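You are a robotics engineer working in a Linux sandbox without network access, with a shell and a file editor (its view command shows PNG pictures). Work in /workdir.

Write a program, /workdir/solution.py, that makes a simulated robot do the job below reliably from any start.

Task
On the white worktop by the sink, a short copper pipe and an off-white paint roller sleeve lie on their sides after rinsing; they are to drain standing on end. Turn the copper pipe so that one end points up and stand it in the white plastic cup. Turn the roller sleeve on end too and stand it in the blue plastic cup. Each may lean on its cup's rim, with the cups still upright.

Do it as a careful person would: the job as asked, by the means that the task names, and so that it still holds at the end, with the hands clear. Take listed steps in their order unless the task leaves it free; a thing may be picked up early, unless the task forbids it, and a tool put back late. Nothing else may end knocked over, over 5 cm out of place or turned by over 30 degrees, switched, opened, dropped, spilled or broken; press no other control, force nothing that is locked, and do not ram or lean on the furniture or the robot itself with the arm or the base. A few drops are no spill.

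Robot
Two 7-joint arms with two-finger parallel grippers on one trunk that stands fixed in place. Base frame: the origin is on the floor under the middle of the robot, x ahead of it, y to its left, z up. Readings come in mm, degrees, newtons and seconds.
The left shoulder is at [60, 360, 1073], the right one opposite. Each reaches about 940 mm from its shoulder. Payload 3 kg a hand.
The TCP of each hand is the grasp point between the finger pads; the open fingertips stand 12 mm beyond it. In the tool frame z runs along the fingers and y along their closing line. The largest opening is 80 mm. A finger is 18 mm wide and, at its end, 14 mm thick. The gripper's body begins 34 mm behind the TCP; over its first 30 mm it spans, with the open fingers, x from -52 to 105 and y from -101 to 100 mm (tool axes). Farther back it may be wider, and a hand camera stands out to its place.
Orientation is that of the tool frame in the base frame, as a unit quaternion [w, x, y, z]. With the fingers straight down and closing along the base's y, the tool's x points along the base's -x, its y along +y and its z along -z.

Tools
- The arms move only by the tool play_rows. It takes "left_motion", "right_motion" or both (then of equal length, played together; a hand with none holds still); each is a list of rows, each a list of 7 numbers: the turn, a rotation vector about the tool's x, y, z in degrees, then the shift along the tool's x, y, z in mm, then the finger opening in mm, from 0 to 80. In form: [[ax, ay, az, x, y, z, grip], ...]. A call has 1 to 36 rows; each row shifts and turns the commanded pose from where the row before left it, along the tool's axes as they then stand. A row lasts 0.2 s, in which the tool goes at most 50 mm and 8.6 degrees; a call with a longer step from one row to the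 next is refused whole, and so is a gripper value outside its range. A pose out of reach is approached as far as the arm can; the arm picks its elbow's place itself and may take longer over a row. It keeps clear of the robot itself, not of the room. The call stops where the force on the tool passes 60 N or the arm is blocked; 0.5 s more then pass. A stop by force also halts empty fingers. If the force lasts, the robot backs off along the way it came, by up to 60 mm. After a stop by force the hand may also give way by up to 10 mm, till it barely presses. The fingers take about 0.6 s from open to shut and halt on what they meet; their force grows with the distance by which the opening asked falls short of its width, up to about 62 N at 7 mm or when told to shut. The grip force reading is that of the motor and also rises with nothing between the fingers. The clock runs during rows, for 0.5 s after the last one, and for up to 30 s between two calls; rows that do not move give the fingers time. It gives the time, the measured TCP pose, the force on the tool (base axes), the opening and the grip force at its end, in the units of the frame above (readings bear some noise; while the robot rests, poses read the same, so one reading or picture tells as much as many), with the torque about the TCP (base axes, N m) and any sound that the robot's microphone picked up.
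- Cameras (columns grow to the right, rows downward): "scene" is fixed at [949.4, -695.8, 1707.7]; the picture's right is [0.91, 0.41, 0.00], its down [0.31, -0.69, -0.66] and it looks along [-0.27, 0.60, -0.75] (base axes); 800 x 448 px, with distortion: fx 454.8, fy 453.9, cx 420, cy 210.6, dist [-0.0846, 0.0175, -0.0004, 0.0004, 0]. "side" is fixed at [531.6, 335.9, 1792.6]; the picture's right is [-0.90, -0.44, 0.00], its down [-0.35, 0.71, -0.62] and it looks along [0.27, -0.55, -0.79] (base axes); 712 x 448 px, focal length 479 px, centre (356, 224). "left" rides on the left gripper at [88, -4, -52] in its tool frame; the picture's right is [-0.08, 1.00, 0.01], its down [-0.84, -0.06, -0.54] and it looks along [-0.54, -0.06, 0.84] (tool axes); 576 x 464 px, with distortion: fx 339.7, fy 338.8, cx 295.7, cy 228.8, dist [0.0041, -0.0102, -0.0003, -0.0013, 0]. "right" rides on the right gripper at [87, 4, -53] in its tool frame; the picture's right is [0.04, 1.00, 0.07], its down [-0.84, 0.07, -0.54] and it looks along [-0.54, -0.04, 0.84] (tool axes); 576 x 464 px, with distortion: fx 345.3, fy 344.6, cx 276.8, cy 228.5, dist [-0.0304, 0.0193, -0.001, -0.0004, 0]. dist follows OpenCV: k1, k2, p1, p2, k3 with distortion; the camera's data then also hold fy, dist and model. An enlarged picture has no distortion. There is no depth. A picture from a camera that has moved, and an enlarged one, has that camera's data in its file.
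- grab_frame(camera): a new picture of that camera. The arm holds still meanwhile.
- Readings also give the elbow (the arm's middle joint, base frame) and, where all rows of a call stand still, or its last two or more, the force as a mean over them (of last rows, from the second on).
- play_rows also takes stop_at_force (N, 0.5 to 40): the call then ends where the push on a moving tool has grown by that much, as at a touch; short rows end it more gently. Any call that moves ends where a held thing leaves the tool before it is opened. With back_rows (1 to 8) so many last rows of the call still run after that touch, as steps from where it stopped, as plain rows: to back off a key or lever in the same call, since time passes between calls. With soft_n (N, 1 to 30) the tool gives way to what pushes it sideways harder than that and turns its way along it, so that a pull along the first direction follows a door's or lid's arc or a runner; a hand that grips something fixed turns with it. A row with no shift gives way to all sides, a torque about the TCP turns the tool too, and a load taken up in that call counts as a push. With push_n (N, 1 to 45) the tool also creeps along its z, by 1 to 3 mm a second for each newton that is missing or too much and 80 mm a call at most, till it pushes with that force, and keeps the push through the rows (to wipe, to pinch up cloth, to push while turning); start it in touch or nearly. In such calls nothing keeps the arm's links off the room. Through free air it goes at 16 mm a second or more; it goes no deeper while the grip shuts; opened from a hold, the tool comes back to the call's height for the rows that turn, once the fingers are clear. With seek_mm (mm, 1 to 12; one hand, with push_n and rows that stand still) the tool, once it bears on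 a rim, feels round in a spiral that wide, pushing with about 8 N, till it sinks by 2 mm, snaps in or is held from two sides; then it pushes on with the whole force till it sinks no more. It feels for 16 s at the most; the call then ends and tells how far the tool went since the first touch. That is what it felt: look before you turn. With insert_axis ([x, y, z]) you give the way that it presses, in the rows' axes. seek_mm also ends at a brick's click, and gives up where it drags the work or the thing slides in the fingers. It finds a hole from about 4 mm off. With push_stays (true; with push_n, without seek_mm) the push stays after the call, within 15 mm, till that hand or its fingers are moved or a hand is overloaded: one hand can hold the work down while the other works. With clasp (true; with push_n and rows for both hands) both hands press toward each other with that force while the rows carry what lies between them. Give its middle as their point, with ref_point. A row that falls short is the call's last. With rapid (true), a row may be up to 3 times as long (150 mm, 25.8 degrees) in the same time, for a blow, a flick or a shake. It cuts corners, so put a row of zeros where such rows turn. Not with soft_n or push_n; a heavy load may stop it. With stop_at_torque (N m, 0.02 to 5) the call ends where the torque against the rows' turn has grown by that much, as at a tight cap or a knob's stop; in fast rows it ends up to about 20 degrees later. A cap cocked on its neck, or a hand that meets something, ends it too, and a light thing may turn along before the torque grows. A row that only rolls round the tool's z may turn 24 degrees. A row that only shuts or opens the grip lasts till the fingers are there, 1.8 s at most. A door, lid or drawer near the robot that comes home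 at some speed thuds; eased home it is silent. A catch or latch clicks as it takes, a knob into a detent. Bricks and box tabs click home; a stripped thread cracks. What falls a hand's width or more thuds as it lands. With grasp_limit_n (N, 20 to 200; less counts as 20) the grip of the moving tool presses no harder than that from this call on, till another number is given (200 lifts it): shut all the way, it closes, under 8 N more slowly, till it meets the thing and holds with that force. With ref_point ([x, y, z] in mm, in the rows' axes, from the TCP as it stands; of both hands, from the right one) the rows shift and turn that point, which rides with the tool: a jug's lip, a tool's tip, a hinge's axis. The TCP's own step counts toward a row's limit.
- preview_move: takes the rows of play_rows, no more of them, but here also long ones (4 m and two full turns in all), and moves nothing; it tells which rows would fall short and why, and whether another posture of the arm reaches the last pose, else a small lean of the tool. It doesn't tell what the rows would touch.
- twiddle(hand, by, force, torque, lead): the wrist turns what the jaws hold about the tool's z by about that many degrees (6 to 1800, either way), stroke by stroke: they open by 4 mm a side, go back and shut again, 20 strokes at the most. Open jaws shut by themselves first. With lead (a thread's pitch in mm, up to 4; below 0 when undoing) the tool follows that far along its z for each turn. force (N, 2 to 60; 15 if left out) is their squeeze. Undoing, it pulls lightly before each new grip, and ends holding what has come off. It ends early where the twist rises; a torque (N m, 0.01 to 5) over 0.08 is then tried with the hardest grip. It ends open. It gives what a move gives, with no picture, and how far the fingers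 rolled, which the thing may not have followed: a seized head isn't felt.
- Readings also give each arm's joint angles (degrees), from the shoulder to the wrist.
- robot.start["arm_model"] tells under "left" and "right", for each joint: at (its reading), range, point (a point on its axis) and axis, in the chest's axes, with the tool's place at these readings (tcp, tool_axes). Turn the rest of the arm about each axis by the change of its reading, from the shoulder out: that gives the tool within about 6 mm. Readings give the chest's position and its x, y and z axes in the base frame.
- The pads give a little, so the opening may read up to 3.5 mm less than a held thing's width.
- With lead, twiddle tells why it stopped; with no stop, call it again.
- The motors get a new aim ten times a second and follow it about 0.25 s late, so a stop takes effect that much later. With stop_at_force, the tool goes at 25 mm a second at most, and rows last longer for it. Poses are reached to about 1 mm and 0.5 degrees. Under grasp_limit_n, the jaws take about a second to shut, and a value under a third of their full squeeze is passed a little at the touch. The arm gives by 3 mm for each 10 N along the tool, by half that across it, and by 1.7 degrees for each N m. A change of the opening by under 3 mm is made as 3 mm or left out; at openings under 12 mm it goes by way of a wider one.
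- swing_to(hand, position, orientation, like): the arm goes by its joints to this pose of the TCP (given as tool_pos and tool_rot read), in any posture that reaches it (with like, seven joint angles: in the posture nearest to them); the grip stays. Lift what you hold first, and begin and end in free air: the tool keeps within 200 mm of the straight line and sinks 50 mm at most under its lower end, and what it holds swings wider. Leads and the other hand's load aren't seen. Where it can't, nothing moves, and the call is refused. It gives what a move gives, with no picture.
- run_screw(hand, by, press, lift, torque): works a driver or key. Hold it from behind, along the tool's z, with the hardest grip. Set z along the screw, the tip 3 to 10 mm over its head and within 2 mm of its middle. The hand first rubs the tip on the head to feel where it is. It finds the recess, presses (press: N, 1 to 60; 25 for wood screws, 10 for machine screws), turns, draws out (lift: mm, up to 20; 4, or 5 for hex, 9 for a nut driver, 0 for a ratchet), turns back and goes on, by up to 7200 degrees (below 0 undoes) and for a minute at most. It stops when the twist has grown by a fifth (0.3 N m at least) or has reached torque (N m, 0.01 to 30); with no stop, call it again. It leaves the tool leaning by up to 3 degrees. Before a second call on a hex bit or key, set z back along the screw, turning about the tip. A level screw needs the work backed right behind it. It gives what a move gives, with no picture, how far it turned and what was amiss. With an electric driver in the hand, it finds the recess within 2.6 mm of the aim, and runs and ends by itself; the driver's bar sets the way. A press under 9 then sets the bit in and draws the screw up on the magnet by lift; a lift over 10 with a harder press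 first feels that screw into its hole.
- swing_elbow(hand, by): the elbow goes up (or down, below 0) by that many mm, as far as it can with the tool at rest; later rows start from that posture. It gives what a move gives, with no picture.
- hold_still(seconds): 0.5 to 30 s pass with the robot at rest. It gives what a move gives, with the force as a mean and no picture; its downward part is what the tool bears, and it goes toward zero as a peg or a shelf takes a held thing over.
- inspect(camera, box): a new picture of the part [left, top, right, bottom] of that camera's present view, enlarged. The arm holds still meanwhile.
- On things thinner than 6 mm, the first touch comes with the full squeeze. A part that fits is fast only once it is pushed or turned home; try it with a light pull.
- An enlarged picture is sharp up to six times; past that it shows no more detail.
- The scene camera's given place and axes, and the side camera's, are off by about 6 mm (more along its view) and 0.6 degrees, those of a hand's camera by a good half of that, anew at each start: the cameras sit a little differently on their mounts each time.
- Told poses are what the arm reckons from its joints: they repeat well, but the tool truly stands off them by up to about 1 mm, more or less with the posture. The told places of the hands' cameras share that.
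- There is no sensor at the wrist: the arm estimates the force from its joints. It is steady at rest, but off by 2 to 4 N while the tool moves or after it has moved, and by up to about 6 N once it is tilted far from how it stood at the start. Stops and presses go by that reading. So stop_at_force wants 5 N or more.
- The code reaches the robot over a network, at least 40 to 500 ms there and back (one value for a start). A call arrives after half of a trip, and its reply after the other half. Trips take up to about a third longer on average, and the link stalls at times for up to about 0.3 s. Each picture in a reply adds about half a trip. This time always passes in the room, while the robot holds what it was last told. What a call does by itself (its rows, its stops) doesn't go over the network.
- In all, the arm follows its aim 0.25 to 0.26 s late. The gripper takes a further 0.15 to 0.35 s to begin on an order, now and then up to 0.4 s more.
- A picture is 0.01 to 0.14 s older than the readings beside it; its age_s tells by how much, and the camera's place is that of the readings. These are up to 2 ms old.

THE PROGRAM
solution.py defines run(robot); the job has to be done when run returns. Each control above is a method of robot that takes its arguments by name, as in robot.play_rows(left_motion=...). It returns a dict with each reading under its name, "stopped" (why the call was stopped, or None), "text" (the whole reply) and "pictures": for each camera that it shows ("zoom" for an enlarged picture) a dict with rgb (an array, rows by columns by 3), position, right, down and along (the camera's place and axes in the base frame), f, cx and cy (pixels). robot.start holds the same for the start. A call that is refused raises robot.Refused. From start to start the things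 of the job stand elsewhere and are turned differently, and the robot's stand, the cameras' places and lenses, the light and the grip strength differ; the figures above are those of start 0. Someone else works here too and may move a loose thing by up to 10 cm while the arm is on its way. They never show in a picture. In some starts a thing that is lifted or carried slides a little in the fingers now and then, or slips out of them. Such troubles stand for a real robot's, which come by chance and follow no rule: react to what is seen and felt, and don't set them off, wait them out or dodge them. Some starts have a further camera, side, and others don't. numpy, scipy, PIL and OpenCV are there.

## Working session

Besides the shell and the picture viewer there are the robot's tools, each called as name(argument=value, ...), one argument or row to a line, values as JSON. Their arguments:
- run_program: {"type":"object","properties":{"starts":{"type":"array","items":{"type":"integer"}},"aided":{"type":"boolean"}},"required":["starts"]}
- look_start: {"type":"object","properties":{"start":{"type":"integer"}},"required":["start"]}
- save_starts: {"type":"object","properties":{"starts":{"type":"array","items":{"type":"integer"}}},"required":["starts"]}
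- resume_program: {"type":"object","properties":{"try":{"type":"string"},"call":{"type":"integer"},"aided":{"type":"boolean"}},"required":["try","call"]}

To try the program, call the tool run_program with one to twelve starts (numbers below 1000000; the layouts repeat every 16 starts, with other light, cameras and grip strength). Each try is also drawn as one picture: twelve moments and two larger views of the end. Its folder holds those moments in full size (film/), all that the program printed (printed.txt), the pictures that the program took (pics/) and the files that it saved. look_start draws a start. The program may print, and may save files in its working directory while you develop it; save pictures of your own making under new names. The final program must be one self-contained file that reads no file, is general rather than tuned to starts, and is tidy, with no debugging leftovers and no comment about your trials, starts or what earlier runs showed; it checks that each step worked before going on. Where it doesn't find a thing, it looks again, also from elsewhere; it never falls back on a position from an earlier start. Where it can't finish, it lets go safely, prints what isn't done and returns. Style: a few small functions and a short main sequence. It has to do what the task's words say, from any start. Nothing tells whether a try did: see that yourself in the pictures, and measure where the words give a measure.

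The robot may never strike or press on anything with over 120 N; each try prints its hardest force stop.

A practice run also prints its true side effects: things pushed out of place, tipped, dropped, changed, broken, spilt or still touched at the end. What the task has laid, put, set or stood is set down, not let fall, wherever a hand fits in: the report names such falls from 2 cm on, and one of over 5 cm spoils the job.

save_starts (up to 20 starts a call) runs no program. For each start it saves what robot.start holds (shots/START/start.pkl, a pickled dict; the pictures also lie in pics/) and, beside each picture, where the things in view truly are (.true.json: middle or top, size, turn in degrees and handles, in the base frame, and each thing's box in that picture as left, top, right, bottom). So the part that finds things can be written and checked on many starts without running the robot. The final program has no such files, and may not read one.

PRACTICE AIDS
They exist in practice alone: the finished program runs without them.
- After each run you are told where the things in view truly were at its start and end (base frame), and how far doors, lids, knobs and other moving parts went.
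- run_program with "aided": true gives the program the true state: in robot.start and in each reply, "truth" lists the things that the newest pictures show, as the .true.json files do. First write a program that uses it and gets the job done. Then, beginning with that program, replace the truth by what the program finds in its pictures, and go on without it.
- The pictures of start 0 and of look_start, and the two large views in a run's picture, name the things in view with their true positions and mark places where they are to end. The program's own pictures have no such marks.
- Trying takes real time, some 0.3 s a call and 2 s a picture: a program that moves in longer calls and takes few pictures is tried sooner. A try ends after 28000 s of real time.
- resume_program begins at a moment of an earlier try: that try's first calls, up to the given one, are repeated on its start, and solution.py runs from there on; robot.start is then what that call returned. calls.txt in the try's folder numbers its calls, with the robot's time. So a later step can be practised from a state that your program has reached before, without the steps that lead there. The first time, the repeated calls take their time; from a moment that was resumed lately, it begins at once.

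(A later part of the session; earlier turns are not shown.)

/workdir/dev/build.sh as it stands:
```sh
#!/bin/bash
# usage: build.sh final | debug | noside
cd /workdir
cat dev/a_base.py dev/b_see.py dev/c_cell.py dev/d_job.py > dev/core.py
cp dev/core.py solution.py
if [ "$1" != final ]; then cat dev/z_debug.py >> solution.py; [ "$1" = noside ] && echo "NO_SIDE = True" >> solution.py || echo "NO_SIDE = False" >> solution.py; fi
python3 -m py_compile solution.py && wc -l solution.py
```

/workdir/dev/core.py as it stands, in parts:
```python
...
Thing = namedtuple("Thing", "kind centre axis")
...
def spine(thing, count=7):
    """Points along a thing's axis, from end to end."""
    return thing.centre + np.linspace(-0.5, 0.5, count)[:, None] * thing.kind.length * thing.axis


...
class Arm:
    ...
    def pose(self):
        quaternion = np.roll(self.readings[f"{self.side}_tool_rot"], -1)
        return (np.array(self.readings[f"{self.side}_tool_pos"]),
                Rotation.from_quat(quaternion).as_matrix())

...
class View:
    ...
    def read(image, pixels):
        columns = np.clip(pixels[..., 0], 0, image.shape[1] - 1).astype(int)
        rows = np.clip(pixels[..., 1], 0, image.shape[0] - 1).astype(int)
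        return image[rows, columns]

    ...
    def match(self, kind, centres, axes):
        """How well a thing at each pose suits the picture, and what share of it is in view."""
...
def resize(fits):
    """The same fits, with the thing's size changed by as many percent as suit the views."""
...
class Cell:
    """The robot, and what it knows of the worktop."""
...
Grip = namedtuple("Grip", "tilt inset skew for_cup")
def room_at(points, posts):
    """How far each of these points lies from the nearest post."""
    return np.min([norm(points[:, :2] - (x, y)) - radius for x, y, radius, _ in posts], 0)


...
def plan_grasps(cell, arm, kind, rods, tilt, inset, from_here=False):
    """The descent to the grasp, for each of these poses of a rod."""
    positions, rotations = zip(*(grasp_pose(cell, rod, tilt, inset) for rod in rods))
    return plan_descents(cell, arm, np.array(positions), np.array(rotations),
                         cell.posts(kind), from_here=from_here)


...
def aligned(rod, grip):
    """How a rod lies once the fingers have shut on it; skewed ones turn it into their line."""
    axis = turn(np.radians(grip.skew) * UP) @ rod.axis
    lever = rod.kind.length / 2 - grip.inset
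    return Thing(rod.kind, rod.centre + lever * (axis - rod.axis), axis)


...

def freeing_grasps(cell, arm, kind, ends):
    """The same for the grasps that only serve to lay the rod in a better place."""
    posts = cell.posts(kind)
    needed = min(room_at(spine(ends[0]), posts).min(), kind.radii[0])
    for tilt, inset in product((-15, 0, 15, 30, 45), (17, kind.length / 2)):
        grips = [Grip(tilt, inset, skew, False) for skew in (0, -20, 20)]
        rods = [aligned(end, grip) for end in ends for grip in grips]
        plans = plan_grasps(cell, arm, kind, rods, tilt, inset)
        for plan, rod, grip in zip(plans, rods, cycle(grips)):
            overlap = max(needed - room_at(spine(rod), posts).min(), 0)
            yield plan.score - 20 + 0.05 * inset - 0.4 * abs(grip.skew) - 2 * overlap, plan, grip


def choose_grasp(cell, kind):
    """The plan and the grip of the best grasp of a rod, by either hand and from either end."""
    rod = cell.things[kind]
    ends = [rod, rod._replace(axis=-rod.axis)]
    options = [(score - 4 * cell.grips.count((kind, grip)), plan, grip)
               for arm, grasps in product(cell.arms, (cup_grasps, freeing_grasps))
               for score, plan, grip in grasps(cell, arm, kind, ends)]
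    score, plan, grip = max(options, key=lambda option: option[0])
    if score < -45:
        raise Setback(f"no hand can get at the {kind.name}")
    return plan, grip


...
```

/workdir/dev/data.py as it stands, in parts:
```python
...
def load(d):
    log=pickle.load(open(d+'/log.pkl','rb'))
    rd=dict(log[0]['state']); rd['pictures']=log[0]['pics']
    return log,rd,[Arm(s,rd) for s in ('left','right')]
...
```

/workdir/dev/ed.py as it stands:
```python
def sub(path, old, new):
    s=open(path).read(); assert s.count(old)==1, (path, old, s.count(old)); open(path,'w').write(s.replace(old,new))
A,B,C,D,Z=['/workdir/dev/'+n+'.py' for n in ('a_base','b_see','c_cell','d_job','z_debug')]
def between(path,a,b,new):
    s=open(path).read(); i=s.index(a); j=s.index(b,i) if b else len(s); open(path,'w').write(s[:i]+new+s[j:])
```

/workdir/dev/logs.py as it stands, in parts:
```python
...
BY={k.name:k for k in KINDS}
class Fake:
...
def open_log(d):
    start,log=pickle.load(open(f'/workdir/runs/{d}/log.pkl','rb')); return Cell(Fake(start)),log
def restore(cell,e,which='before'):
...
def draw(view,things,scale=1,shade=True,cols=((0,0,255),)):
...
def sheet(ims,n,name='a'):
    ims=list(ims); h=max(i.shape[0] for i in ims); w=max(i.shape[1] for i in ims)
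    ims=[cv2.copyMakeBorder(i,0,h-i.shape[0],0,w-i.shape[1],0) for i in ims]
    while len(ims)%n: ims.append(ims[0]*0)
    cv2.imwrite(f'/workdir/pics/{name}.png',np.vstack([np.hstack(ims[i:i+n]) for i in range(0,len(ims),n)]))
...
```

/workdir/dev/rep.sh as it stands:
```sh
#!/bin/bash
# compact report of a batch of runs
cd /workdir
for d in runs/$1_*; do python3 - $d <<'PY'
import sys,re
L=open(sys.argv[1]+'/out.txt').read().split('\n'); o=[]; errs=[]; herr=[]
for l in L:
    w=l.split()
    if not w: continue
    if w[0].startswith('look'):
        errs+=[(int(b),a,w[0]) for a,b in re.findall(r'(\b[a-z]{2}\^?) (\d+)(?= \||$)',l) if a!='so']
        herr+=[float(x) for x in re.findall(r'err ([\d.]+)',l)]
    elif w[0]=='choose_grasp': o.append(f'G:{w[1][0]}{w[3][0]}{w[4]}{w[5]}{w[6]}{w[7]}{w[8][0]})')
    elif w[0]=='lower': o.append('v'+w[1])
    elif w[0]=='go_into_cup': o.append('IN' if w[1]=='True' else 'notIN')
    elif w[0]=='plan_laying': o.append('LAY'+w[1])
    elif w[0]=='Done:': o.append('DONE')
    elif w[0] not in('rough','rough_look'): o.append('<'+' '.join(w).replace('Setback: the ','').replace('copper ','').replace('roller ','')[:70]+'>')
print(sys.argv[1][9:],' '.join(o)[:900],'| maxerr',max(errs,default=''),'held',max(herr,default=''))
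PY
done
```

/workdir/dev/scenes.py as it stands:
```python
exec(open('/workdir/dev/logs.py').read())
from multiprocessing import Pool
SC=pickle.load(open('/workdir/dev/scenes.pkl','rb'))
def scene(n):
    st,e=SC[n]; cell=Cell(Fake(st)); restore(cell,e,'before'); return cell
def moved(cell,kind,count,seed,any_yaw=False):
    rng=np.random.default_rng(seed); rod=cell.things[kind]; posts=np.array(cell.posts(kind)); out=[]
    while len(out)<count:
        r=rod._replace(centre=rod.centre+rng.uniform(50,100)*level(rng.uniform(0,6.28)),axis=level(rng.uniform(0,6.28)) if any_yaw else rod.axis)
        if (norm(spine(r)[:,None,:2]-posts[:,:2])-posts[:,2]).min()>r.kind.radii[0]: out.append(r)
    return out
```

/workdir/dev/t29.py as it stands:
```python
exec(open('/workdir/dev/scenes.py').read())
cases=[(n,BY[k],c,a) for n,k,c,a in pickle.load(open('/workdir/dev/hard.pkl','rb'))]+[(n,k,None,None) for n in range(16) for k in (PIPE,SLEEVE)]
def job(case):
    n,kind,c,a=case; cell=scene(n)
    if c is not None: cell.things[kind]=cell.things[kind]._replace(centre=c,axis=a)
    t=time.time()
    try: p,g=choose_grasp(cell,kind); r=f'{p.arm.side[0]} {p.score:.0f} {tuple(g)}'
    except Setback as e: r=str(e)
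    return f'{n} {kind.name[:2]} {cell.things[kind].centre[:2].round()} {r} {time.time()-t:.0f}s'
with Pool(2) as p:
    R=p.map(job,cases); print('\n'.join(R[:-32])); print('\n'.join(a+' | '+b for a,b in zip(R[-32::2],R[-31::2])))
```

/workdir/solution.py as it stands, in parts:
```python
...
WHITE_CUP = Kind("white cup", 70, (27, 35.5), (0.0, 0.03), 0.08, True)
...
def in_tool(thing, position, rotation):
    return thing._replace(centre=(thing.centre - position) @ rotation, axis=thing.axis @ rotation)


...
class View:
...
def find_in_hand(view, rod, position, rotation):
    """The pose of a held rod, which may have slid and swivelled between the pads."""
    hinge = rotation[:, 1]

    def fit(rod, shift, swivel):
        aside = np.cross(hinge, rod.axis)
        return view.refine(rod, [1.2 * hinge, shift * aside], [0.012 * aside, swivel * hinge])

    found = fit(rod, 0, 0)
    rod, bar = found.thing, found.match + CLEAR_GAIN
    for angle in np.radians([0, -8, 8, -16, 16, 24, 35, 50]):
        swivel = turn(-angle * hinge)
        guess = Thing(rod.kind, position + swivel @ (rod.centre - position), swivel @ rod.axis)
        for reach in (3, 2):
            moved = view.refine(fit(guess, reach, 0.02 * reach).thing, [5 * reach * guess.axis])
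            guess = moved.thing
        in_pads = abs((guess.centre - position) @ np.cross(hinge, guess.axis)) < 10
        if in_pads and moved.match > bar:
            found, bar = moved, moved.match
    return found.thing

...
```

View /workdir/pics/a.png

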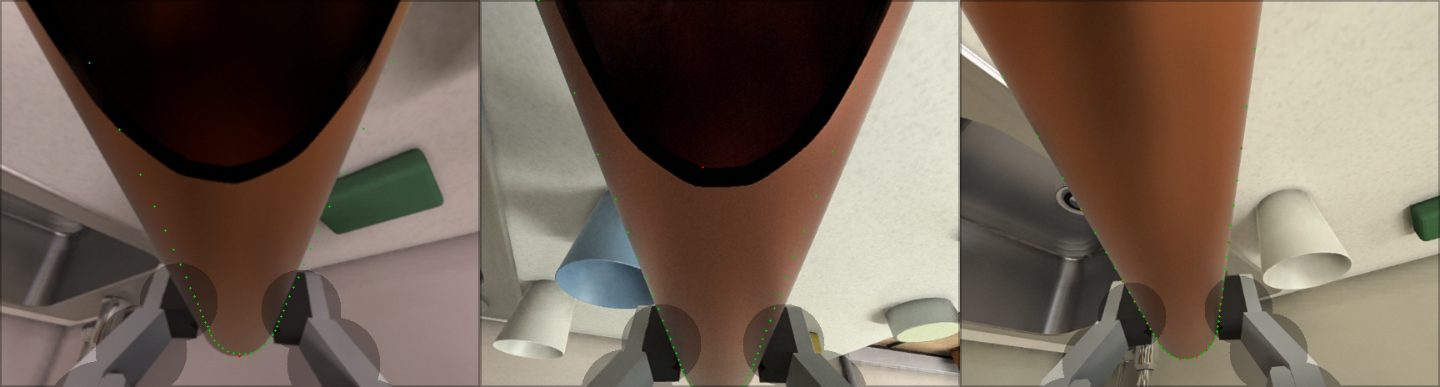

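```bash
cd /workdir && python3 - <<'E'
exec(open('dev/ed.py').read())
between(C,'def freeing_grasps(','def choose_grasp(','''def freeing_grasps(cell, arm, kind, ends):
    """The same for the grasps that only serve to lay the rod in a better place."""
    posts = cell.posts(kind)
    needed = min(room_at(spine(ends[0], 9)[1:-1], posts).min(), kind.radii[0])
    holds = [*product((-7, 5, 18, 30, 38, 45), (17, kind.length / 2)),
             *product((5, 18, 30), (kind.length - 25,))]
    for tilt, inset in holds:
        grips = [Grip(tilt, inset, skew, False) for skew in (0, -20, 20)]
        rods = [aligned(end, grip) for end in ends for grip in grips]
        plans = plan_grasps(cell, arm, kind, rods, tilt, inset)
        for plan, rod, grip in zip(plans, rods, cycle(grips)):
            overlap = max(needed - room_at(spine(rod, 9)[1:-1], posts).min(), 0)
            off_middle = abs(inset - kind.length / 2)
            yield plan.score - 17 - 0.05 * off_middle - 0.4 * abs(grip.skew) - overlap, plan, grip


''')
s=open('dev/t29.py').read().replace("r=f'{p.arm.side[0]} {p.score:.0f} {tuple(g)}'","r=f'{p.arm.side[0]} {p.score:.0f} {tuple(g)}'+(top(cell,kind) if c is not None else '')").replace("def job(","""def top(cell,kind):
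    rod=cell.things[kind]; o=sorted(((s,p.score,g) for a in cell.arms for s,p,g in freeing_grasps(cell,a,kind,[rod,rod._replace(axis=-rod.axis)])),reverse=True)[:3]
    return ' free: '+' '.join(f'{s:.0f}/{q:.0f}({g.tilt},{g.inset:.0f},{g.skew})' for s,q,g in o)
def job(""").replace("; print('\\n'.join(a+' | '+b for a,b in zip(R[-32::2],R[-31::2])))","; print('start places not direct:',[r for r in R[-32:] if 'True' not in r])")
open('dev/t29.py','w').write(s)
E
python3 dev/t29.py; python3 - <<'E'
exec(open('/workdir/dev/scenes.py').read())
c=np.array([(a.readings['pictures'][a.side]['position']-a.pose[0])@a.pose[1] for f in glob.glob('/workdir/shots/*/start.pkl') for a in Cell(Fake(pickle.load(open(f,'rb')))).arms]); print(c.min(0),c.max(0))
E
```

```text
0 co [ 856. -164.] r 28 (38, 60.0, -20, False) free: 3/28(38,60,-20) -1/24(30,60,-20) -5/22(30,95,-20) 2s
2 co [753. -29.] r -32 (35, 13, 0, True) free: -37/-18(-7,17,0) -40/-13(18,17,20) -41/-14(45,17,20) 5s
5 co [ 875. -207.] r 20 (30, 95, 20, False) free: -6/20(30,95,20) -8/17(30,60,20) -20/5(38,60,20) 2s
5 co [ 882. -233.] r 27 (30, 60.0, 20, False) free: 2/27(30,60,20) -4/21(38,60,20) -10/17(18,17,20) 2s
5 co [ 841. -170.] r 13 (30, 95, 0, False) free: -6/13(30,95,0) -6/20(30,95,-20) -8/19(18,95,20) 4s
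5 co [ 839. -168.] r 10 (30, 95, -20, False) free: -16/10(30,95,-20) -17/10(45,17,20) -18/9(45,17,20) 4s
9 co [779. -13.] l -1 (40, 13, 0, True) free: -15/12(18,17,20) -15/12(18,17,20) -18/9(30,17,20) 5s
10 co [ 818. -105.] r 6 (18, 95, 0, False) free: -13/6(18,95,0) -18/9(45,17,-20) -23/5(38,17,-20) 3s
10 co [ 845. -166.] r 28 (30, 17, 20, False) free: -5/28(30,17,20) -6/27(38,17,20) -16/17(18,17,20) 2s
10 ro [743.  53.] l -0 (-7, 17, 20, False) free: -36/-0(-7,17,20) -59/-33(18,17,-20) -60/-34(30,17,-20) 4s
12 ro [800.  68.] l 28 (38, 50.0, 20, False) free: 3/28(38,50,20) 3/28(30,50,20) 2/28(30,75,20) 3s
14 co [ 821. -119.] r -1 (40, 13, 0, True) free: -0/27(30,17,20) -2/26(30,17,20) -2/26(38,17,20) 4s
15 co [ 913. -224.] r 10 (38, 17, -20, False) free: -17/10(38,17,-20) -18/9(45,17,-20) -22/5(30,17,-20) 3s
15 co [ 853. -355.] r 29 (30, 60.0, -20, False) free: 4/29(30,60,-20) 3/28(38,60,-20) 1/28(30,17,-20) 2s
5 co [ 840. -158.] r 10 (18, 95, 20, False) free: -16/10(18,95,20) -18/8(30,95,-20) -20/5(38,60,-20) 3s
10 co [952. -50.] no hand can get at the copper pipe 1s
15 co [ 898. -179.] no hand can get at the copper pipe 1s
start places not direct: []
[ 82.   -6.5 -55.2] [ 94.6   6.2 -46.6]
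```

```bash
cd /workdir && bash dev/build.sh debug && sed -n '/^_run2 = run/,$p' runs/031_start261205/solution.py > dev/resume_shim.py && wc -l dev/resume_shim.py && cat dev/resume_shim.py >> solution.py
```

```text
1135 solution.py
6 dev/resume_shim.py
```

resume_program(
  try="028_start261205",
  call=30,
  aided=true,
)

```text
start 261205: the program ran to its end; ended at 457 s after 215 calls; force stops 0; side effects: none; picture: runs/032_start261205/film.png
truly, at the start (base frame, mm): copper ferrule pipe middle [790.0, -242.0, 931.0], turned 116.0 degrees; white mixing cup middle [859.0, -61.0, 954.0], turned 179.0 degrees; mini roller sleeve middle [673.0, 5.0, 934.0], turned -4.0 degrees; blue mixing cup middle [900.0, 31.0, 954.0], turned -98.0 degrees
truly, at the end (base frame, mm): copper ferrule pipe middle [858.0, -60.0, 982.0], turned -162.0 degrees; white mixing cup middle [859.0, -61.0, 954.0], turned 179.0 degrees; mini roller sleeve middle [898.0, 32.0, 972.0], turned -145.0 degrees; blue mixing cup middle [900.0, 31.0, 954.0], turned -98.0 degrees; measuring jug middle [620.0, 572.0, 923.0], turned -56.0 degrees; copper hide glue kettle middle [642.0, 420.0, 899.0], turned 107.0 degrees; green nest box roof middle [248.0, -854.0, 1125.0], turned to -0.0 degrees (shut 0.0, open 100.0)
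truly, parts that move: green nest box roof turns from 0 (shut) to 100 (open) degrees: -0 at the start, -0 to -0 on the way, -0 at the end; tap spout turns from 0 (shut) to 60 (open) degrees: 0 at the start, 0 to 0 on the way, 0 at the end; hide glue heater switch turns from 0 (shut) to 90 (open) degrees: 0 at the start, 0 to 0 on the way, 0 at the end
```

```bash
cd /workdir && bash dev/rep.sh 032; cat > dev/fault_skew.py <<'E'

# ---- development only: the first grasp of each rod must be a freeing one near the far end
_cg, _fg = cup_grasps, freeing_grasps
def _first(cell, kind): return not any(k == kind for k, g in cell.grips)
def cup_grasps(cell, arm, kind, ends): return [] if _first(cell, kind) else _cg(cell, arm, kind, ends)
def freeing_grasps(cell, arm, kind, ends):
    y = cell.things[WHITE_CUP].centre[1]
    for s, p, g in _fg(cell, arm, kind, ends):
        if not _first(cell, kind): yield s, p, g
        elif y < -700: yield s + 30 * (g.tilt == -7 and g.inset == 17), p, g
        elif g.inset > 70: yield s + 14 * (g.skew != 0) + 10 * (g.tilt == (5 if y > 0 else 30)), p, g
E
bash dev/build.sh debug && cat dev/fault_skew.py >> solution.py
```

```text
start261205 G:cr10(18,95,20,F) v-4.2 <pipe slipped out of the fingers> G:cr12(18,95,0,F) v-2.0 LAY-1 v-1.0 G:cr25(40,25,0,T) v-2.2 <pipe slipped out of the fingers> G:cr25(40,13,0,T) v-1.8 v0.8 IN G:rl17(45,13,0,T) v-2.0 v-2.4 IN DONE DONE <cpu 146> | maxerr (4, 'wh', 'look19') held 3.2
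1135 solution.py
```

run_program(
  starts=[3,6,8,13],
  aided=true,
)

```text
start 3: the program ran to its end; ended at 295 s after 177 calls; force stops 0; side effects: none; picture: runs/033_start3/film.png
truly, at the start (base frame, mm): copper ferrule pipe middle [388.0, -600.0, 914.0], turned 178.0 degrees; white mixing cup middle [569.0, -877.0, 936.0], turned -172.0 degrees; mini roller sleeve middle [648.0, -374.0, 917.0], turned 51.0 degrees; blue mixing cup middle [476.0, -695.0, 936.0], turned -109.0 degrees
truly, at the end (base frame, mm): copper ferrule pipe middle [572.0, -881.0, 965.0], turned 61.0 degrees; white mixing cup middle [569.0, -877.0, 936.0], turned -172.0 degrees; mini roller sleeve middle [475.0, -695.0, 955.0], turned -114.0 degrees; blue mixing cup middle [476.0, -695.0, 936.0], turned -109.0 degrees
truly, parts that move: tap spout turns from 0 (shut) to 60 (open) degrees: 0 at the start, 0 to 0 on the way, 0 at the end; tap lever turns from 0 (shut) to 40 (open) degrees: -0 at the start, -0 to -0 on the way, -0 at the end; hide glue heater switch turns from 0 (shut) to 90 (open) degrees: 0 at the start, 0 to 0 on the way, 0 at the end

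start 6: the program ran to its end; ended at 280 s after 162 calls; force stops 0; side effects: none; picture: runs/033_start6/film.png
truly, at the start (base frame, mm): copper ferrule pipe middle [440.0, -485.0, 914.0], turned -168.0 degrees; white mixing cup middle [612.0, -486.0, 936.0], turned 124.0 degrees; mini roller sleeve middle [570.0, -348.0, 917.0], turned 153.0 degrees; blue mixing cup middle [799.0, -506.0, 936.0], turned 119.0 degrees; open soap paste tin middle [695.0, -414.0, 916.0], turned 113.0 degrees; green hand towel middle [728.0, -771.0, 1317.0], its own corners [[649.0, -864.0, 1211.0], [817.0, -709.0, 1213.0], [796.0, -683.0, 1207.0], [641.0, -840.0, 1210.0]], 8% lying open
truly, at the end (base frame, mm): copper ferrule pipe middle [612.0, -485.0, 965.0], turned -70.0 degrees; white mixing cup middle [611.0, -486.0, 936.0], turned 124.0 degrees; mini roller sleeve middle [799.0, -504.0, 955.0], turned -112.0 degrees; blue mixing cup middle [799.0, -505.0, 936.0], turned 119.0 degrees; open soap paste tin middle [695.0, -414.0, 916.0], turned 113.0 degrees
truly, parts that move: brush sink cupboard door turns from 0 (shut) to 94 (open) degrees: 0 at the start, 0 to 0 on the way, 0 at the end; hide glue heater switch turns from 0 (shut) to 90 (open) degrees: 0 at the start, 0 to 0 on the way, 0 at the end

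start 8: the program ran to its end; ended at 383 s after 172 calls; force stops 0; side effects: none; picture: runs/033_start8/film.png
truly, at the start (base frame, mm): copper ferrule pipe middle [722.0, -148.0, 923.0], turned 51.0 degrees; white mixing cup middle [708.0, 53.0, 945.0], turned -89.0 degrees; mini roller sleeve middle [650.0, 177.0, 926.0], turned 25.0 degrees; blue mixing cup middle [867.0, 74.0, 945.0], turned 75.0 degrees; open soap paste tin middle [775.0, 274.0, 925.0], turned -158.0 degrees
truly, at the end (base frame, mm): copper ferrule pipe middle [708.0, 52.0, 974.0], turned -97.0 degrees; white mixing cup middle [708.0, 52.0, 945.0], turned -89.0 degrees; mini roller sleeve middle [869.0, 74.0, 964.0], turned 144.0 degrees; blue mixing cup middle [868.0, 74.0, 945.0], turned 75.0 degrees; green nest box roof middle [369.0, -769.0, 1117.0], turned to -0.0 degrees (shut 0.0, open 100.0); green nest box middle [369.0, -766.0, 1030.0], turned -179.0 degrees; copper hide glue kettle middle [579.0, 547.0, 890.0], turned 112.0 degrees; red nest box roof middle [189.0, -777.0, 1117.0], turned to -0.0 degrees (shut 0.0, open 100.0); red nest box middle [189.0, -774.0, 1030.0], turned 180.0 degrees; hide glue heater switch middle [703.0, 557.0, 888.0], turned to 0.0 degrees (shut 0.0, open 90.0); measuring jug middle [595.0, 737.0, 915.0], turned -73.0 degrees
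truly, parts that move: red nest box roof turns from 0 (shut) to 100 (open) degrees: -0 at the start, -0 to -0 on the way, -0 at the end; hide glue heater switch turns from 0 (shut) to 90 (open) degrees: 0 at the start, 0 to 0 on the way, 0 at the end; green nest box roof turns from 0 (shut) to 100 (open) degrees: -0 at the start, -0 to -0 on the way, -0 at the end

start 13: the program ran to its end; ended at 381 s after 188 calls; force stops 0; side effects: none; picture: runs/033_start13/film.png
truly, at the start (base frame, mm): copper ferrule pipe middle [600.0, -164.0, 926.0], turned -179.0 degrees; white mixing cup middle [965.0, -352.0, 948.0], turned -30.0 degrees; mini roller sleeve middle [640.0, 31.0, 929.0], turned 12.0 degrees; blue mixing cup middle [798.0, -67.0, 948.0], turned -9.0 degrees; open soap paste tin middle [823.0, 116.0, 928.0], turned -129.0 degrees; copper hide glue kettle middle [599.0, 434.0, 893.0], turned 103.0 degrees
truly, at the end (base frame, mm): copper ferrule pipe middle [966.0, -352.0, 977.0], turned -95.0 degrees; white mixing cup middle [966.0, -352.0, 948.0], turned -30.0 degrees; mini roller sleeve middle [798.0, -68.0, 967.0], turned -80.0 degrees; blue mixing cup middle [798.0, -67.0, 948.0], turned -9.0 degrees; copper hide glue kettle middle [599.0, 434.0, 893.0], turned 103.0 degrees; measuring jug middle [664.0, 540.0, 917.0], turned -119.0 degrees; hide glue heater switch middle [720.0, 430.0, 891.0], turned to 0.0 degrees (shut 0.0, open 90.0)
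truly, parts that move: hide glue heater switch turns from 0 (shut) to 90 (open) degrees: 0 at the start, 0 to 0 on the way, 0 at the end; brush sink cupboard door turns from 0 (shut) to 94 (open) degrees: 0 at the start, 0 to 0 on the way, 0 at the end; tap spout turns from 0 (shut) to 60 (open) degrees: 0 at the start, 0 to 0 on the way, 0 at the end; tap lever turns from 0 (shut) to 40 (open) degrees: -0 at the start, -0 to -0 on the way, -0 at the end
```

```bash
cd /workdir && bash dev/rep.sh 033
```

```text
start13 G:cr30(30,95,20,F) v-3.6 LAY46 v17.3 G:cr28(40,25,0,T) v-2.0 v-0.7 IN G:rr30(30,75,20,F) <sleeve has moved> G:rr24(30,75,20,F) v-1.9 LAY54 v4.0 G:rr28(40,13,0,T) v-2.2 v0.2 IN DONE DONE <cpu 157> | maxerr (3, 'ro^', 'look24') held 14.8
start3 G:cr-1(-7,17,0,F) <pipe has moved> G:cr18(-7,17,0,F) v-5.7 LAY50 v4.8 G:cr27(40,25,0,T) v0.6 v-0.2 IN G:rr30(-7,17,0,F) v-4.5 LAY51 v0.9 G:rr26(40,13,0,T) v-1.9 v-0.4 IN DONE DONE <cpu 130> | maxerr (2, 'ro^', 'look24') held 2.8
start6 G:cr30(30,95,-20,F) v-2.2 LAY50 v-0.6 G:cr27(40,25,0,T) v-2.2 v-0.0 IN G:rr29(30,75,-20,F) v-2.1 LAY51 v4.0 G:rr26(40,13,0,T) v-2.2 v1.3 IN DONE DONE <cpu 118> | maxerr (3, 'ro^', 'look21') held 3.8
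start8 G:cr30(5,95,-20,F) v-1.0 LAY53 v-0.8 G:cr27(40,25,0,T) v-2.3 v1.4 IN G:rl16(5,75,20,F) v-1.7 LAY50 v0.0 G:rl23(40,13,0,T) v-2.2 v0.8 IN DONE DONE <cpu 153> | maxerr (3, 'ro^', 'look21') held 9.1
```

```bash
cd /workdir && grep -h "err 14.8\|err 9.1" runs/033_*/out.txt; cat > /tmp/q.py <<'E'
exec(open('/workdir/dev/logs.py').read())
ims=[]
for run in ('033_start13','033_start8','033_start6'):
    cell,log=open_log(run); H=pickle.load(open(f'/workdir/runs/{run}/hands.pkl','rb'))
    for h in H:
        if h['what']!='find_in_hand' or ((h['rod'][2]-h['pose'][0])@h['pose'][1])[0]>-10: continue
        v=restore(cell,log[h['look']],'after'); k=cell.shapes[BY[h['rod'][0]]]._replace(squash=h['rod'][1]); a,b=Thing(k,*h['rod'][2:]),Thing(k,*h['out'][2:])
        f=lambda c:((c-h['pose'][0])@h['pose'][1]).round()
        print(run,k.name,'in',f(a.centre),'out',f(b.centre),'true',f(h['truth'][k.name]['centre']),[np.ravel(v[0].match(k,t.centre[None],t.axis[None])) for t in (a,b)])
        ims.append(cv2.resize(draw(v[0],[b,a],cols=((0,0,255),(0,200,0)))[200:,130:430],(400,352)))
sheet(ims,3)
E
python3 /tmp/q.py
```

```text
   look2 110.5 bl 1 | so 4 | wh 2 | ro 2 | held (-25,-25) 53deg sq1.03 err 14.8 tilt 24/0
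   look13 252.4 bl 1 | so 1 | wh 2 | co^ 1 | held (-25,-3) 5deg sq0.83 err 9.1 tilt 0/1
033_start13 copper pipe in [-32.   3. -14.] out [-25.   3. -25.] true [-35.  -1. -14.] [array([0.18, 0.27]), array([0.42, 0.23])]
033_start13 roller sleeve in [-22.   1.  -7.] out [-22.   1.  -7.] true [-21.  -1.  -7.] [array([0.36, 0.32]), array([0.43, 0.3 ])]
033_start8 copper pipe in [-35.  -1.  -2.] out [-35.  -0.  -4.] true [-34.   2.  -2.] [array([0.23, 0.43]), array([0.48, 0.43])]
033_start8 roller sleeve in [-25.   4.  -3.] out [-25.   4.  -3.] true [-22.  -5.  -3.] [array([0.15, 0.27]), array([0.19, 0.27])]
033_start6 copper pipe in [-31.  -2. -14.] out [-31.  -3. -14.] true [-29.  -0. -13.] [array([0.47, 0.28]), array([0.5 , 0.28])]
033_start6 roller sleeve in [-18.  -2.  -9.] out [-20.  -2.  -4.] true [-18.   0.  -3.] [array([0.27, 0.32]), array([0.47, 0.32])]
```

View /workdir/pics/a.png

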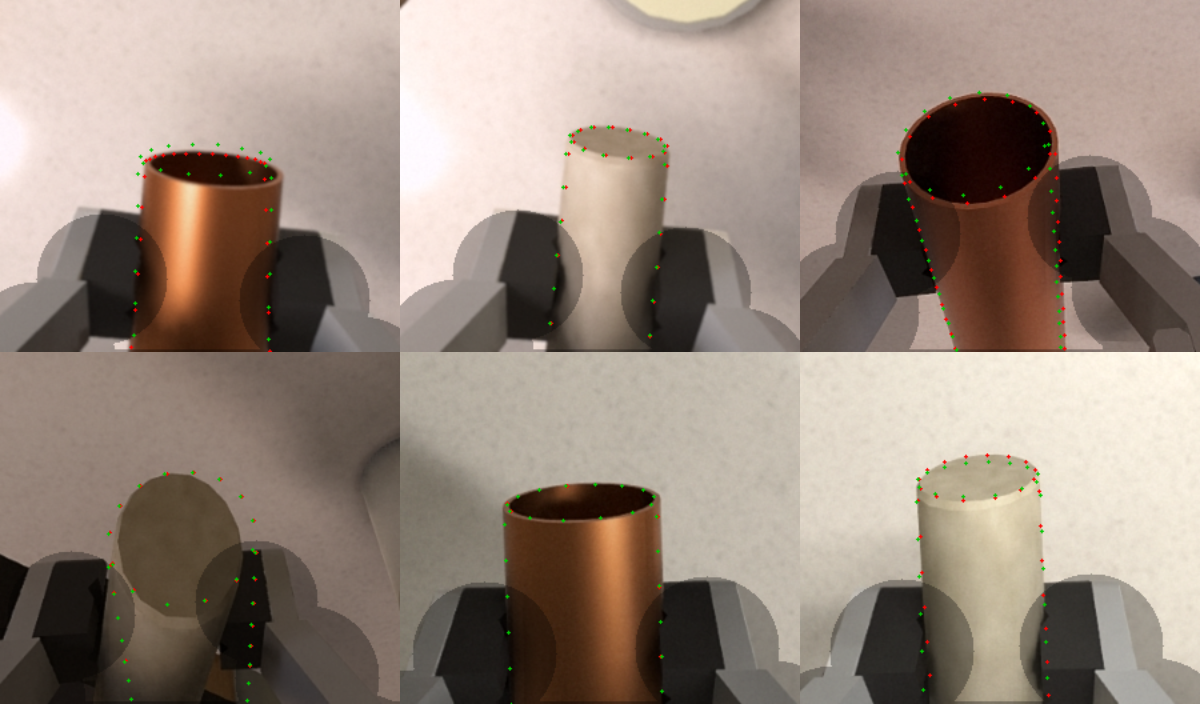

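```bash
cd /workdir && cat > /tmp/q.py <<'E'
exec(open('/workdir/dev/logs.py').read())
S=[]
for d in sorted(glob.glob('/workdir/runs/0*/hands.pkl')):
    run=d.split('/')[-2]; cell,log=open_log(run)
    for h in pickle.load(open(d,'rb')):
        if h['what']!='find_in_hand': continue
        e=log[h['look']]; v=restore(cell,{**e,'pics':e['pics'][:1]},'after'); k=cell.shapes[BY[h['rod'][0]]]._replace(squash=h['rod'][1]); a=Thing(k,*h['out'][2:]); L=in_tool(a,*h['pose'])
        S.append((round(v[0].match(k,a.centre[None],a.axis[None])[1][0],2),round(-spine(L)[0]@L.axis),round(np.degrees(np.arctan2(L.axis[2],L.axis[0])))))
print(len(S),[tuple(map(float,s)) for s in sorted(S)[:16]])
E
python3 /tmp/q.py; python3 - <<'E'
exec(open('dev/ed.py').read())
sub(B,'''    found = fit(rod, 0, 0)
''','''    found = fit(rod, 0, 0)
    if found.seen < 0.35:   # too little of it is in view to tell a swivel
        return found.thing
''')
E
bash dev/build.sh final && awk 'length>100' solution.py; cp solution.py dev/final_v3.py; diff dev/final_v2.py solution.py | grep -c '^[<>]'
```

```text
477 [(0.22, 16.0, -24.0), (0.23, 95.0, 53.0), (0.27, 75.0, 5.0), (0.28, 95.0, 30.0), (0.3, 73.0, 30.0), (0.32, 71.0, 26.0), (0.35, 19.0, -3.0), (0.37, 96.0, 18.0), (0.42, 50.0, 0.0), (0.43, 54.0, 45.0), (0.43, 55.0, 45.0), (0.43, 95.0, 6.0), (0.46, 20.0, 29.0), (0.47, 17.0, -15.0), (0.47, 48.0, 32.0), (0.49, 15.0, 30.0)]
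1063 solution.py
92
```

```bash
cd /workdir && cmp solution.py dev/final_v3.py && echo clean-build && grep -c "truth\|pickle\|debug" solution.py; awk 'length>100' solution.py
```

```text
clean-build
0
```

run_program(
  starts=[14400,62401,124802,187203,249604,312005,374406,436807],
)

```text
start 14400: the program ran to its end; ended at 240 s after 116 calls; force stops 0; side effects: none; picture: runs/034_start14400/film.png
truly, at the start (base frame, mm): copper ferrule pipe middle [774.0, -121.0, 926.0], turned -96.0 degrees; white mixing cup middle [975.0, -325.0, 948.0], turned -171.0 degrees; mini roller sleeve middle [677.0, 48.0, 928.0], turned -26.0 degrees; blue mixing cup middle [883.0, 19.0, 948.0], turned -109.0 degrees; open soap paste tin middle [796.0, 136.0, 928.0], turned 148.0 degrees; copper hide glue kettle middle [657.0, 462.0, 893.0], turned 104.0 degrees
truly, at the end (base frame, mm): copper ferrule pipe middle [978.0, -325.0, 977.0], turned -162.0 degrees; white mixing cup middle [977.0, -324.0, 948.0], turned -171.0 degrees; mini roller sleeve middle [883.0, 19.0, 967.0], turned -59.0 degrees; blue mixing cup middle [883.0, 18.0, 948.0], turned -109.0 degrees; green nest box roof middle [303.0, -840.0, 1120.0], turned to -0.0 degrees (shut 0.0, open 100.0); copper hide glue kettle middle [657.0, 462.0, 893.0], turned 104.0 degrees; green nest box middle [303.0, -837.0, 1033.0], turned 175.0 degrees; measuring jug middle [705.0, 642.0, 917.0], turned -111.0 degrees
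truly, parts that move: green nest box roof turns from 0 (shut) to 100 (open) degrees: -0 at the start, -0 to -0 on the way, -0 at the end; tap spout turns from 0 (shut) to 60 (open) degrees: 0 at the start, 0 to 0 on the way, 0 at the end; tap lever turns from 0 (shut) to 40 (open) degrees: -0 at the start, -0 to -0 on the way, -0 at the end; hide glue heater switch turns from 0 (shut) to 90 (open) degrees: 0 at the start, 0 to 0 on the way, 0 at the end
Done: the copper pipe stands in the white cup.
Done: the roller sleeve stands in the blue cup.

start 62401: the program ran to its end; ended at 344 s after 179 calls; force stops 0; side effects: none; picture: runs/034_start62401/film.png
truly, at the start (base frame, mm): copper ferrule pipe middle [644.0, -129.0, 926.0], turned -5.0 degrees; white mixing cup middle [769.0, -118.0, 949.0], turned 1.0 degrees; mini roller sleeve middle [650.0, 146.0, 929.0], turned 49.0 degrees; blue mixing cup middle [914.0, 37.0, 949.0], turned 32.0 degrees; copper hide glue kettle middle [627.0, 448.0, 894.0], turned 103.0 degrees; open soap paste tin middle [881.0, 150.0, 928.0], turned 130.0 degrees; hide glue heater switch middle [752.0, 437.0, 892.0], turned to 0.0 degrees (shut 0.0, open 90.0)
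truly, at the end (base frame, mm): copper ferrule pipe middle [769.0, -117.0, 977.0], turned -172.0 degrees; white mixing cup middle [768.0, -118.0, 949.0], turned 1.0 degrees; mini roller sleeve middle [915.0, 37.0, 967.0], turned -96.0 degrees; blue mixing cup middle [914.0, 37.0, 949.0], turned 32.0 degrees; copper hide glue kettle middle [627.0, 448.0, 894.0], turned 103.0 degrees; green nest box roof middle [266.0, -841.0, 1120.0], turned to -0.0 degrees (shut 0.0, open 100.0); measuring jug middle [688.0, 601.0, 918.0], turned -54.0 degrees
truly, parts that move: hide glue heater switch turns from 0 (shut) to 90 (open) degrees: 0 at the start, 0 to 0 on the way, 0 at the end; green nest box roof turns from 0 (shut) to 100 (open) degrees: -0 at the start, -0 to -0 on the way, -0 at the end
Setback: the copper pipe slipped out of the fingers
Setback: the copper pipe slipped out of the fingers
Done: the copper pipe stands in the white cup.
Done: the roller sleeve stands in the blue cup.

start 124802: the program ran to its end; ended at 208 s after 116 calls; force stops 0; side effects: none; picture: runs/034_start124802/film.png
truly, at the start (base frame, mm): copper ferrule pipe middle [685.0, -84.0, 925.0], turned -160.0 degrees; white mixing cup middle [950.0, -98.0, 947.0], turned -132.0 degrees; mini roller sleeve middle [745.0, 161.0, 928.0], turned 180.0 degrees; blue mixing cup middle [697.0, 10.0, 947.0], turned 61.0 degrees; copper hide glue kettle middle [628.0, 545.0, 892.0], turned 108.0 degrees; open soap paste tin middle [870.0, 235.0, 927.0], turned 138.0 degrees
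truly, at the end (base frame, mm): copper ferrule pipe middle [950.0, -98.0, 976.0], turned -134.0 degrees; white mixing cup middle [950.0, -98.0, 947.0], turned -132.0 degrees; mini roller sleeve middle [699.0, 9.0, 966.0], turned 176.0 degrees; blue mixing cup middle [697.0, 10.0, 947.0], turned 61.0 degrees; green nest box middle [362.0, -762.0, 1032.0], turned 178.0 degrees; red nest box roof middle [182.0, -764.0, 1119.0], turned to -0.0 degrees (shut 0.0, open 100.0); copper hide glue kettle middle [628.0, 545.0, 892.0], turned 108.0 degrees
truly, parts that move: green nest box roof turns from 0 (shut) to 100 (open) degrees: -0 at the start, -0 to -0 on the way, -0 at the end; red nest box roof turns from 0 (shut) to 100 (open) degrees: -0 at the start, -0 to -0 on the way, -0 at the end; brush sink cupboard door turns from 0 (shut) to 94 (open) degrees: 0 at the start, 0 to 0 on the way, 0 at the end; tap spout turns from 0 (shut) to 60 (open) degrees: 0 at the start, 0 to 0 on the way, 0 at the end; hide glue heater switch turns from 0 (shut) to 90 (open) degrees: 0 at the start, 0 to 0 on the way, 0 at the end
Done: the copper pipe stands in the white cup.
Done: the roller sleeve stands in the blue cup.

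start 187203: the program ran to its end; ended at 190 s after 118 calls; force stops 0; side effects: none; picture: runs/034_start187203/film.png
truly, at the start (base frame, mm): copper ferrule pipe middle [388.0, -600.0, 914.0], turned 178.0 degrees; white mixing cup middle [569.0, -878.0, 936.0], turned -172.0 degrees; mini roller sleeve middle [648.0, -375.0, 917.0], turned 51.0 degrees; blue mixing cup middle [476.0, -695.0, 936.0], turned -109.0 degrees
truly, at the end (base frame, mm): copper ferrule pipe middle [568.0, -878.0, 965.0], turned -175.0 degrees; white mixing cup middle [568.0, -877.0, 936.0], turned -172.0 degrees; mini roller sleeve middle [476.0, -695.0, 955.0], turned -127.0 degrees; blue mixing cup middle [476.0, -695.0, 936.0], turned -109.0 degrees
truly, parts that move: tap spout turns from 0 (shut) to 60 (open) degrees: 0 at the start, 0 to 0 on the way, 0 at the end; tap lever turns from 0 (shut) to 40 (open) degrees: -0 at the start, -0 to -0 on the way, -0 at the end; hide glue heater switch turns from 0 (shut) to 90 (open) degrees: 0 at the start, 0 to 0 on the way, 0 at the end
Setback: the roller sleeve no longer lies where it did
Done: the copper pipe stands in the white cup.
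Done: the roller sleeve stands in the blue cup.

start 249604: the program ran to its end; ended at 188 s after 112 calls; force stops 0; side effects: none; picture: runs/034_start249604/film.png
truly, at the start (base frame, mm): copper ferrule pipe middle [668.0, -174.0, 931.0], turned 113.0 degrees; white mixing cup middle [842.0, -255.0, 953.0], turned 61.0 degrees; mini roller sleeve middle [693.0, 14.0, 934.0], turned 102.0 degrees; blue mixing cup middle [847.0, -26.0, 953.0], turned 72.0 degrees; open soap paste tin middle [798.0, 176.0, 933.0], turned -150.0 degrees
truly, at the end (base frame, mm): copper ferrule pipe middle [842.0, -253.0, 982.0], turned 67.0 degrees; white mixing cup middle [842.0, -255.0, 953.0], turned 61.0 degrees; mini roller sleeve middle [849.0, -28.0, 972.0], turned -132.0 degrees; blue mixing cup middle [847.0, -26.0, 953.0], turned 72.0 degrees; green nest box roof middle [302.0, -800.0, 1125.0], turned to -0.0 degrees (shut 0.0, open 100.0); red toy tipper lorry rear axle middle [329.0, -805.0, 1297.0], turned to -0.0 degrees (shut 0.0, open 360.0); red toy tipper lorry middle [281.0, -801.0, 1321.0], turned 176.0 degrees; red toy tipper lorry front axle middle [234.0, -798.0, 1297.0], turned to -0.0 degrees (shut 0.0, open 360.0); green nest box middle [302.0, -798.0, 1038.0], turned 174.0 degrees; copper hide glue kettle middle [647.0, 491.0, 898.0], turned 106.0 degrees; red nest box roof middle [123.0, -789.0, 1125.0], turned to -0.0 degrees (shut 0.0, open 100.0)
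truly, parts that move: green nest box roof turns from 0 (shut) to 100 (open) degrees: -0 at the start, -0 to -0 on the way, -0 at the end; red toy tipper lorry rear axle turns from 0 (shut) to 360 (open) degrees: -0 at the start, -0 to -0 on the way, -0 at the end; red toy tipper lorry front axle turns from 0 (shut) to 360 (open) degrees: -0 at the start, -0 to -0 on the way, -0 at the end; red nest box roof turns from 0 (shut) to 100 (open) degrees: -0 at the start, -0 to -0 on the way, -0 at the end; brush sink cupboard door turns from 0 (shut) to 94 (open) degrees: 0 at the start, 0 to 0 on the way, 0 at the end; tap spout turns from 0 (shut) to 60 (open) degrees: 0 at the start, 0 to 0 on the way, 0 at the end; hide glue heater switch turns from 0 (shut) to 90 (open) degrees: 0 at the start, 0 to 0 on the way, 0 at the end
Done: the copper pipe stands in the white cup.
Done: the roller sleeve stands in the blue cup.

start 312005: the program ran to its end; ended at 217 s after 126 calls; force stops 0; side effects: none; picture: runs/034_start312005/film.png
truly, at the start (base frame, mm): copper ferrule pipe middle [790.0, -242.0, 931.0], turned 116.0 degrees; white mixing cup middle [859.0, -61.0, 954.0], turned 179.0 degrees; mini roller sleeve middle [673.0, 5.0, 934.0], turned -4.0 degrees; blue mixing cup middle [900.0, 31.0, 954.0], turned -98.0 degrees; open soap paste tin middle [782.0, 97.0, 933.0], turned 116.0 degrees; copper hide glue kettle middle [642.0, 420.0, 899.0], turned 107.0 degrees; hide glue heater switch middle [765.0, 411.0, 896.0], turned to 0.0 degrees (shut 0.0, open 90.0)
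truly, at the end (base frame, mm): copper ferrule pipe middle [858.0, -61.0, 982.0], turned 13.0 degrees; white mixing cup middle [859.0, -61.0, 954.0], turned 179.0 degrees; mini roller sleeve middle [898.0, 33.0, 972.0], turned -148.0 degrees; blue mixing cup middle [900.0, 30.0, 954.0], turned -98.0 degrees; measuring jug middle [620.0, 572.0, 923.0], turned -56.0 degrees; copper hide glue kettle middle [642.0, 420.0, 899.0], turned 107.0 degrees; green nest box roof middle [248.0, -854.0, 1125.0], turned to -0.0 degrees (shut 0.0, open 100.0)
truly, parts that move: hide glue heater switch turns from 0 (shut) to 90 (open) degrees: 0 at the start, 0 to 0 on the way, 0 at the end; green nest box roof turns from 0 (shut) to 100 (open) degrees: -0 at the start, -0 to -0 on the way, -0 at the end
Setback: the copper pipe has moved
Done: the copper pipe stands in the white cup.
Done: the roller sleeve stands in the blue cup.

start 374406: the program ran to its end; ended at 205 s after 117 calls; force stops 0; side effects: none; picture: runs/034_start374406/film.png
truly, at the start (base frame, mm): copper ferrule pipe middle [440.0, -485.0, 914.0], turned -168.0 degrees; white mixing cup middle [612.0, -486.0, 936.0], turned 124.0 degrees; mini roller sleeve middle [570.0, -348.0, 917.0], turned 153.0 degrees; blue mixing cup middle [799.0, -506.0, 936.0], turned 119.0 degrees; copper hide glue kettle middle [754.0, -65.0, 881.0], turned 65.0 degrees; green hand towel middle [728.0, -771.0, 1317.0], its own corners [[649.0, -864.0, 1211.0], [817.0, -709.0, 1213.0], [796.0, -683.0, 1207.0], [641.0, -840.0, 1210.0]], 8% lying open
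truly, at the end (base frame, mm): copper ferrule pipe middle [613.0, -484.0, 965.0], turned -58.0 degrees; white mixing cup middle [611.0, -486.0, 936.0], turned 124.0 degrees; mini roller sleeve middle [799.0, -505.0, 955.0], turned -161.0 degrees; blue mixing cup middle [798.0, -506.0, 936.0], turned 119.0 degrees; open soap paste tin middle [695.0, -414.0, 916.0], turned 113.0 degrees
truly, parts that move: brush sink cupboard door turns from 0 (shut) to 94 (open) degrees: 0 at the start, 0 to 0 on the way, 0 at the end; hide glue heater switch turns from 0 (shut) to 90 (open) degrees: 0 at the start, 0 to 0 on the way, 0 at the end
Setback: the copper pipe has moved
Done: the copper pipe stands in the white cup.
Done: the roller sleeve stands in the blue cup.

start 436807: the program ran to its end; ended at 193 s after 115 calls; force stops 0; side effects: none; picture: runs/034_start436807/film.png
truly, at the start (base frame, mm): copper ferrule pipe middle [683.0, -3.0, 927.0], turned -147.0 degrees; white mixing cup middle [936.0, -94.0, 949.0], turned -56.0 degrees; mini roller sleeve middle [672.0, 113.0, 930.0], turned -57.0 degrees; blue mixing cup middle [907.0, 295.0, 949.0], turned 94.0 degrees; open soap paste tin middle [791.0, 251.0, 929.0], turned 174.0 degrees; copper hide glue kettle middle [582.0, 542.0, 894.0], turned 118.0 degrees
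truly, at the end (base frame, mm): copper ferrule pipe middle [936.0, -93.0, 978.0], turned -40.0 degrees; white mixing cup middle [936.0, -94.0, 949.0], turned -56.0 degrees; mini roller sleeve middle [910.0, 296.0, 968.0], turned -47.0 degrees; blue mixing cup middle [907.0, 295.0, 949.0], turned 94.0 degrees; green nest box roof middle [434.0, -786.0, 1121.0], turned to -0.0 degrees (shut 0.0, open 100.0); copper hide glue kettle middle [582.0, 542.0, 894.0], turned 118.0 degrees; green nest box middle [434.0, -784.0, 1034.0], turned -176.0 degrees; measuring jug middle [601.0, 688.0, 919.0], turned -72.0 degrees; red nest box middle [255.0, -801.0, 1034.0], turned -177.0 degrees; hide glue heater switch middle [695.0, 556.0, 892.0], turned to 0.0 degrees (shut 0.0, open 90.0)
truly, parts that move: green nest box roof turns from 0 (shut) to 100 (open) degrees: -0 at the start, -0 to -0 on the way, -0 at the end; hide glue heater switch turns from 0 (shut) to 90 (open) degrees: 0 at the start, 0 to 0 on the way, 0 at the end; brush sink cupboard door turns from 0 (shut) to 94 (open) degrees: 0 at the start, 0 to 0 on the way, 0 at the end; tap spout turns from 0 (shut) to 60 (open) degrees: 0 at the start, 0 to 0 on the way, 0 at the end; red nest box roof turns from 0 (shut) to 100 (open) degrees: 14.1 at the start, 14.1 to 14.1 on the way, 14.1 at the end
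Done: the copper pipe stands in the white cup.
Done: the roller sleeve stands in the blue cup.
```

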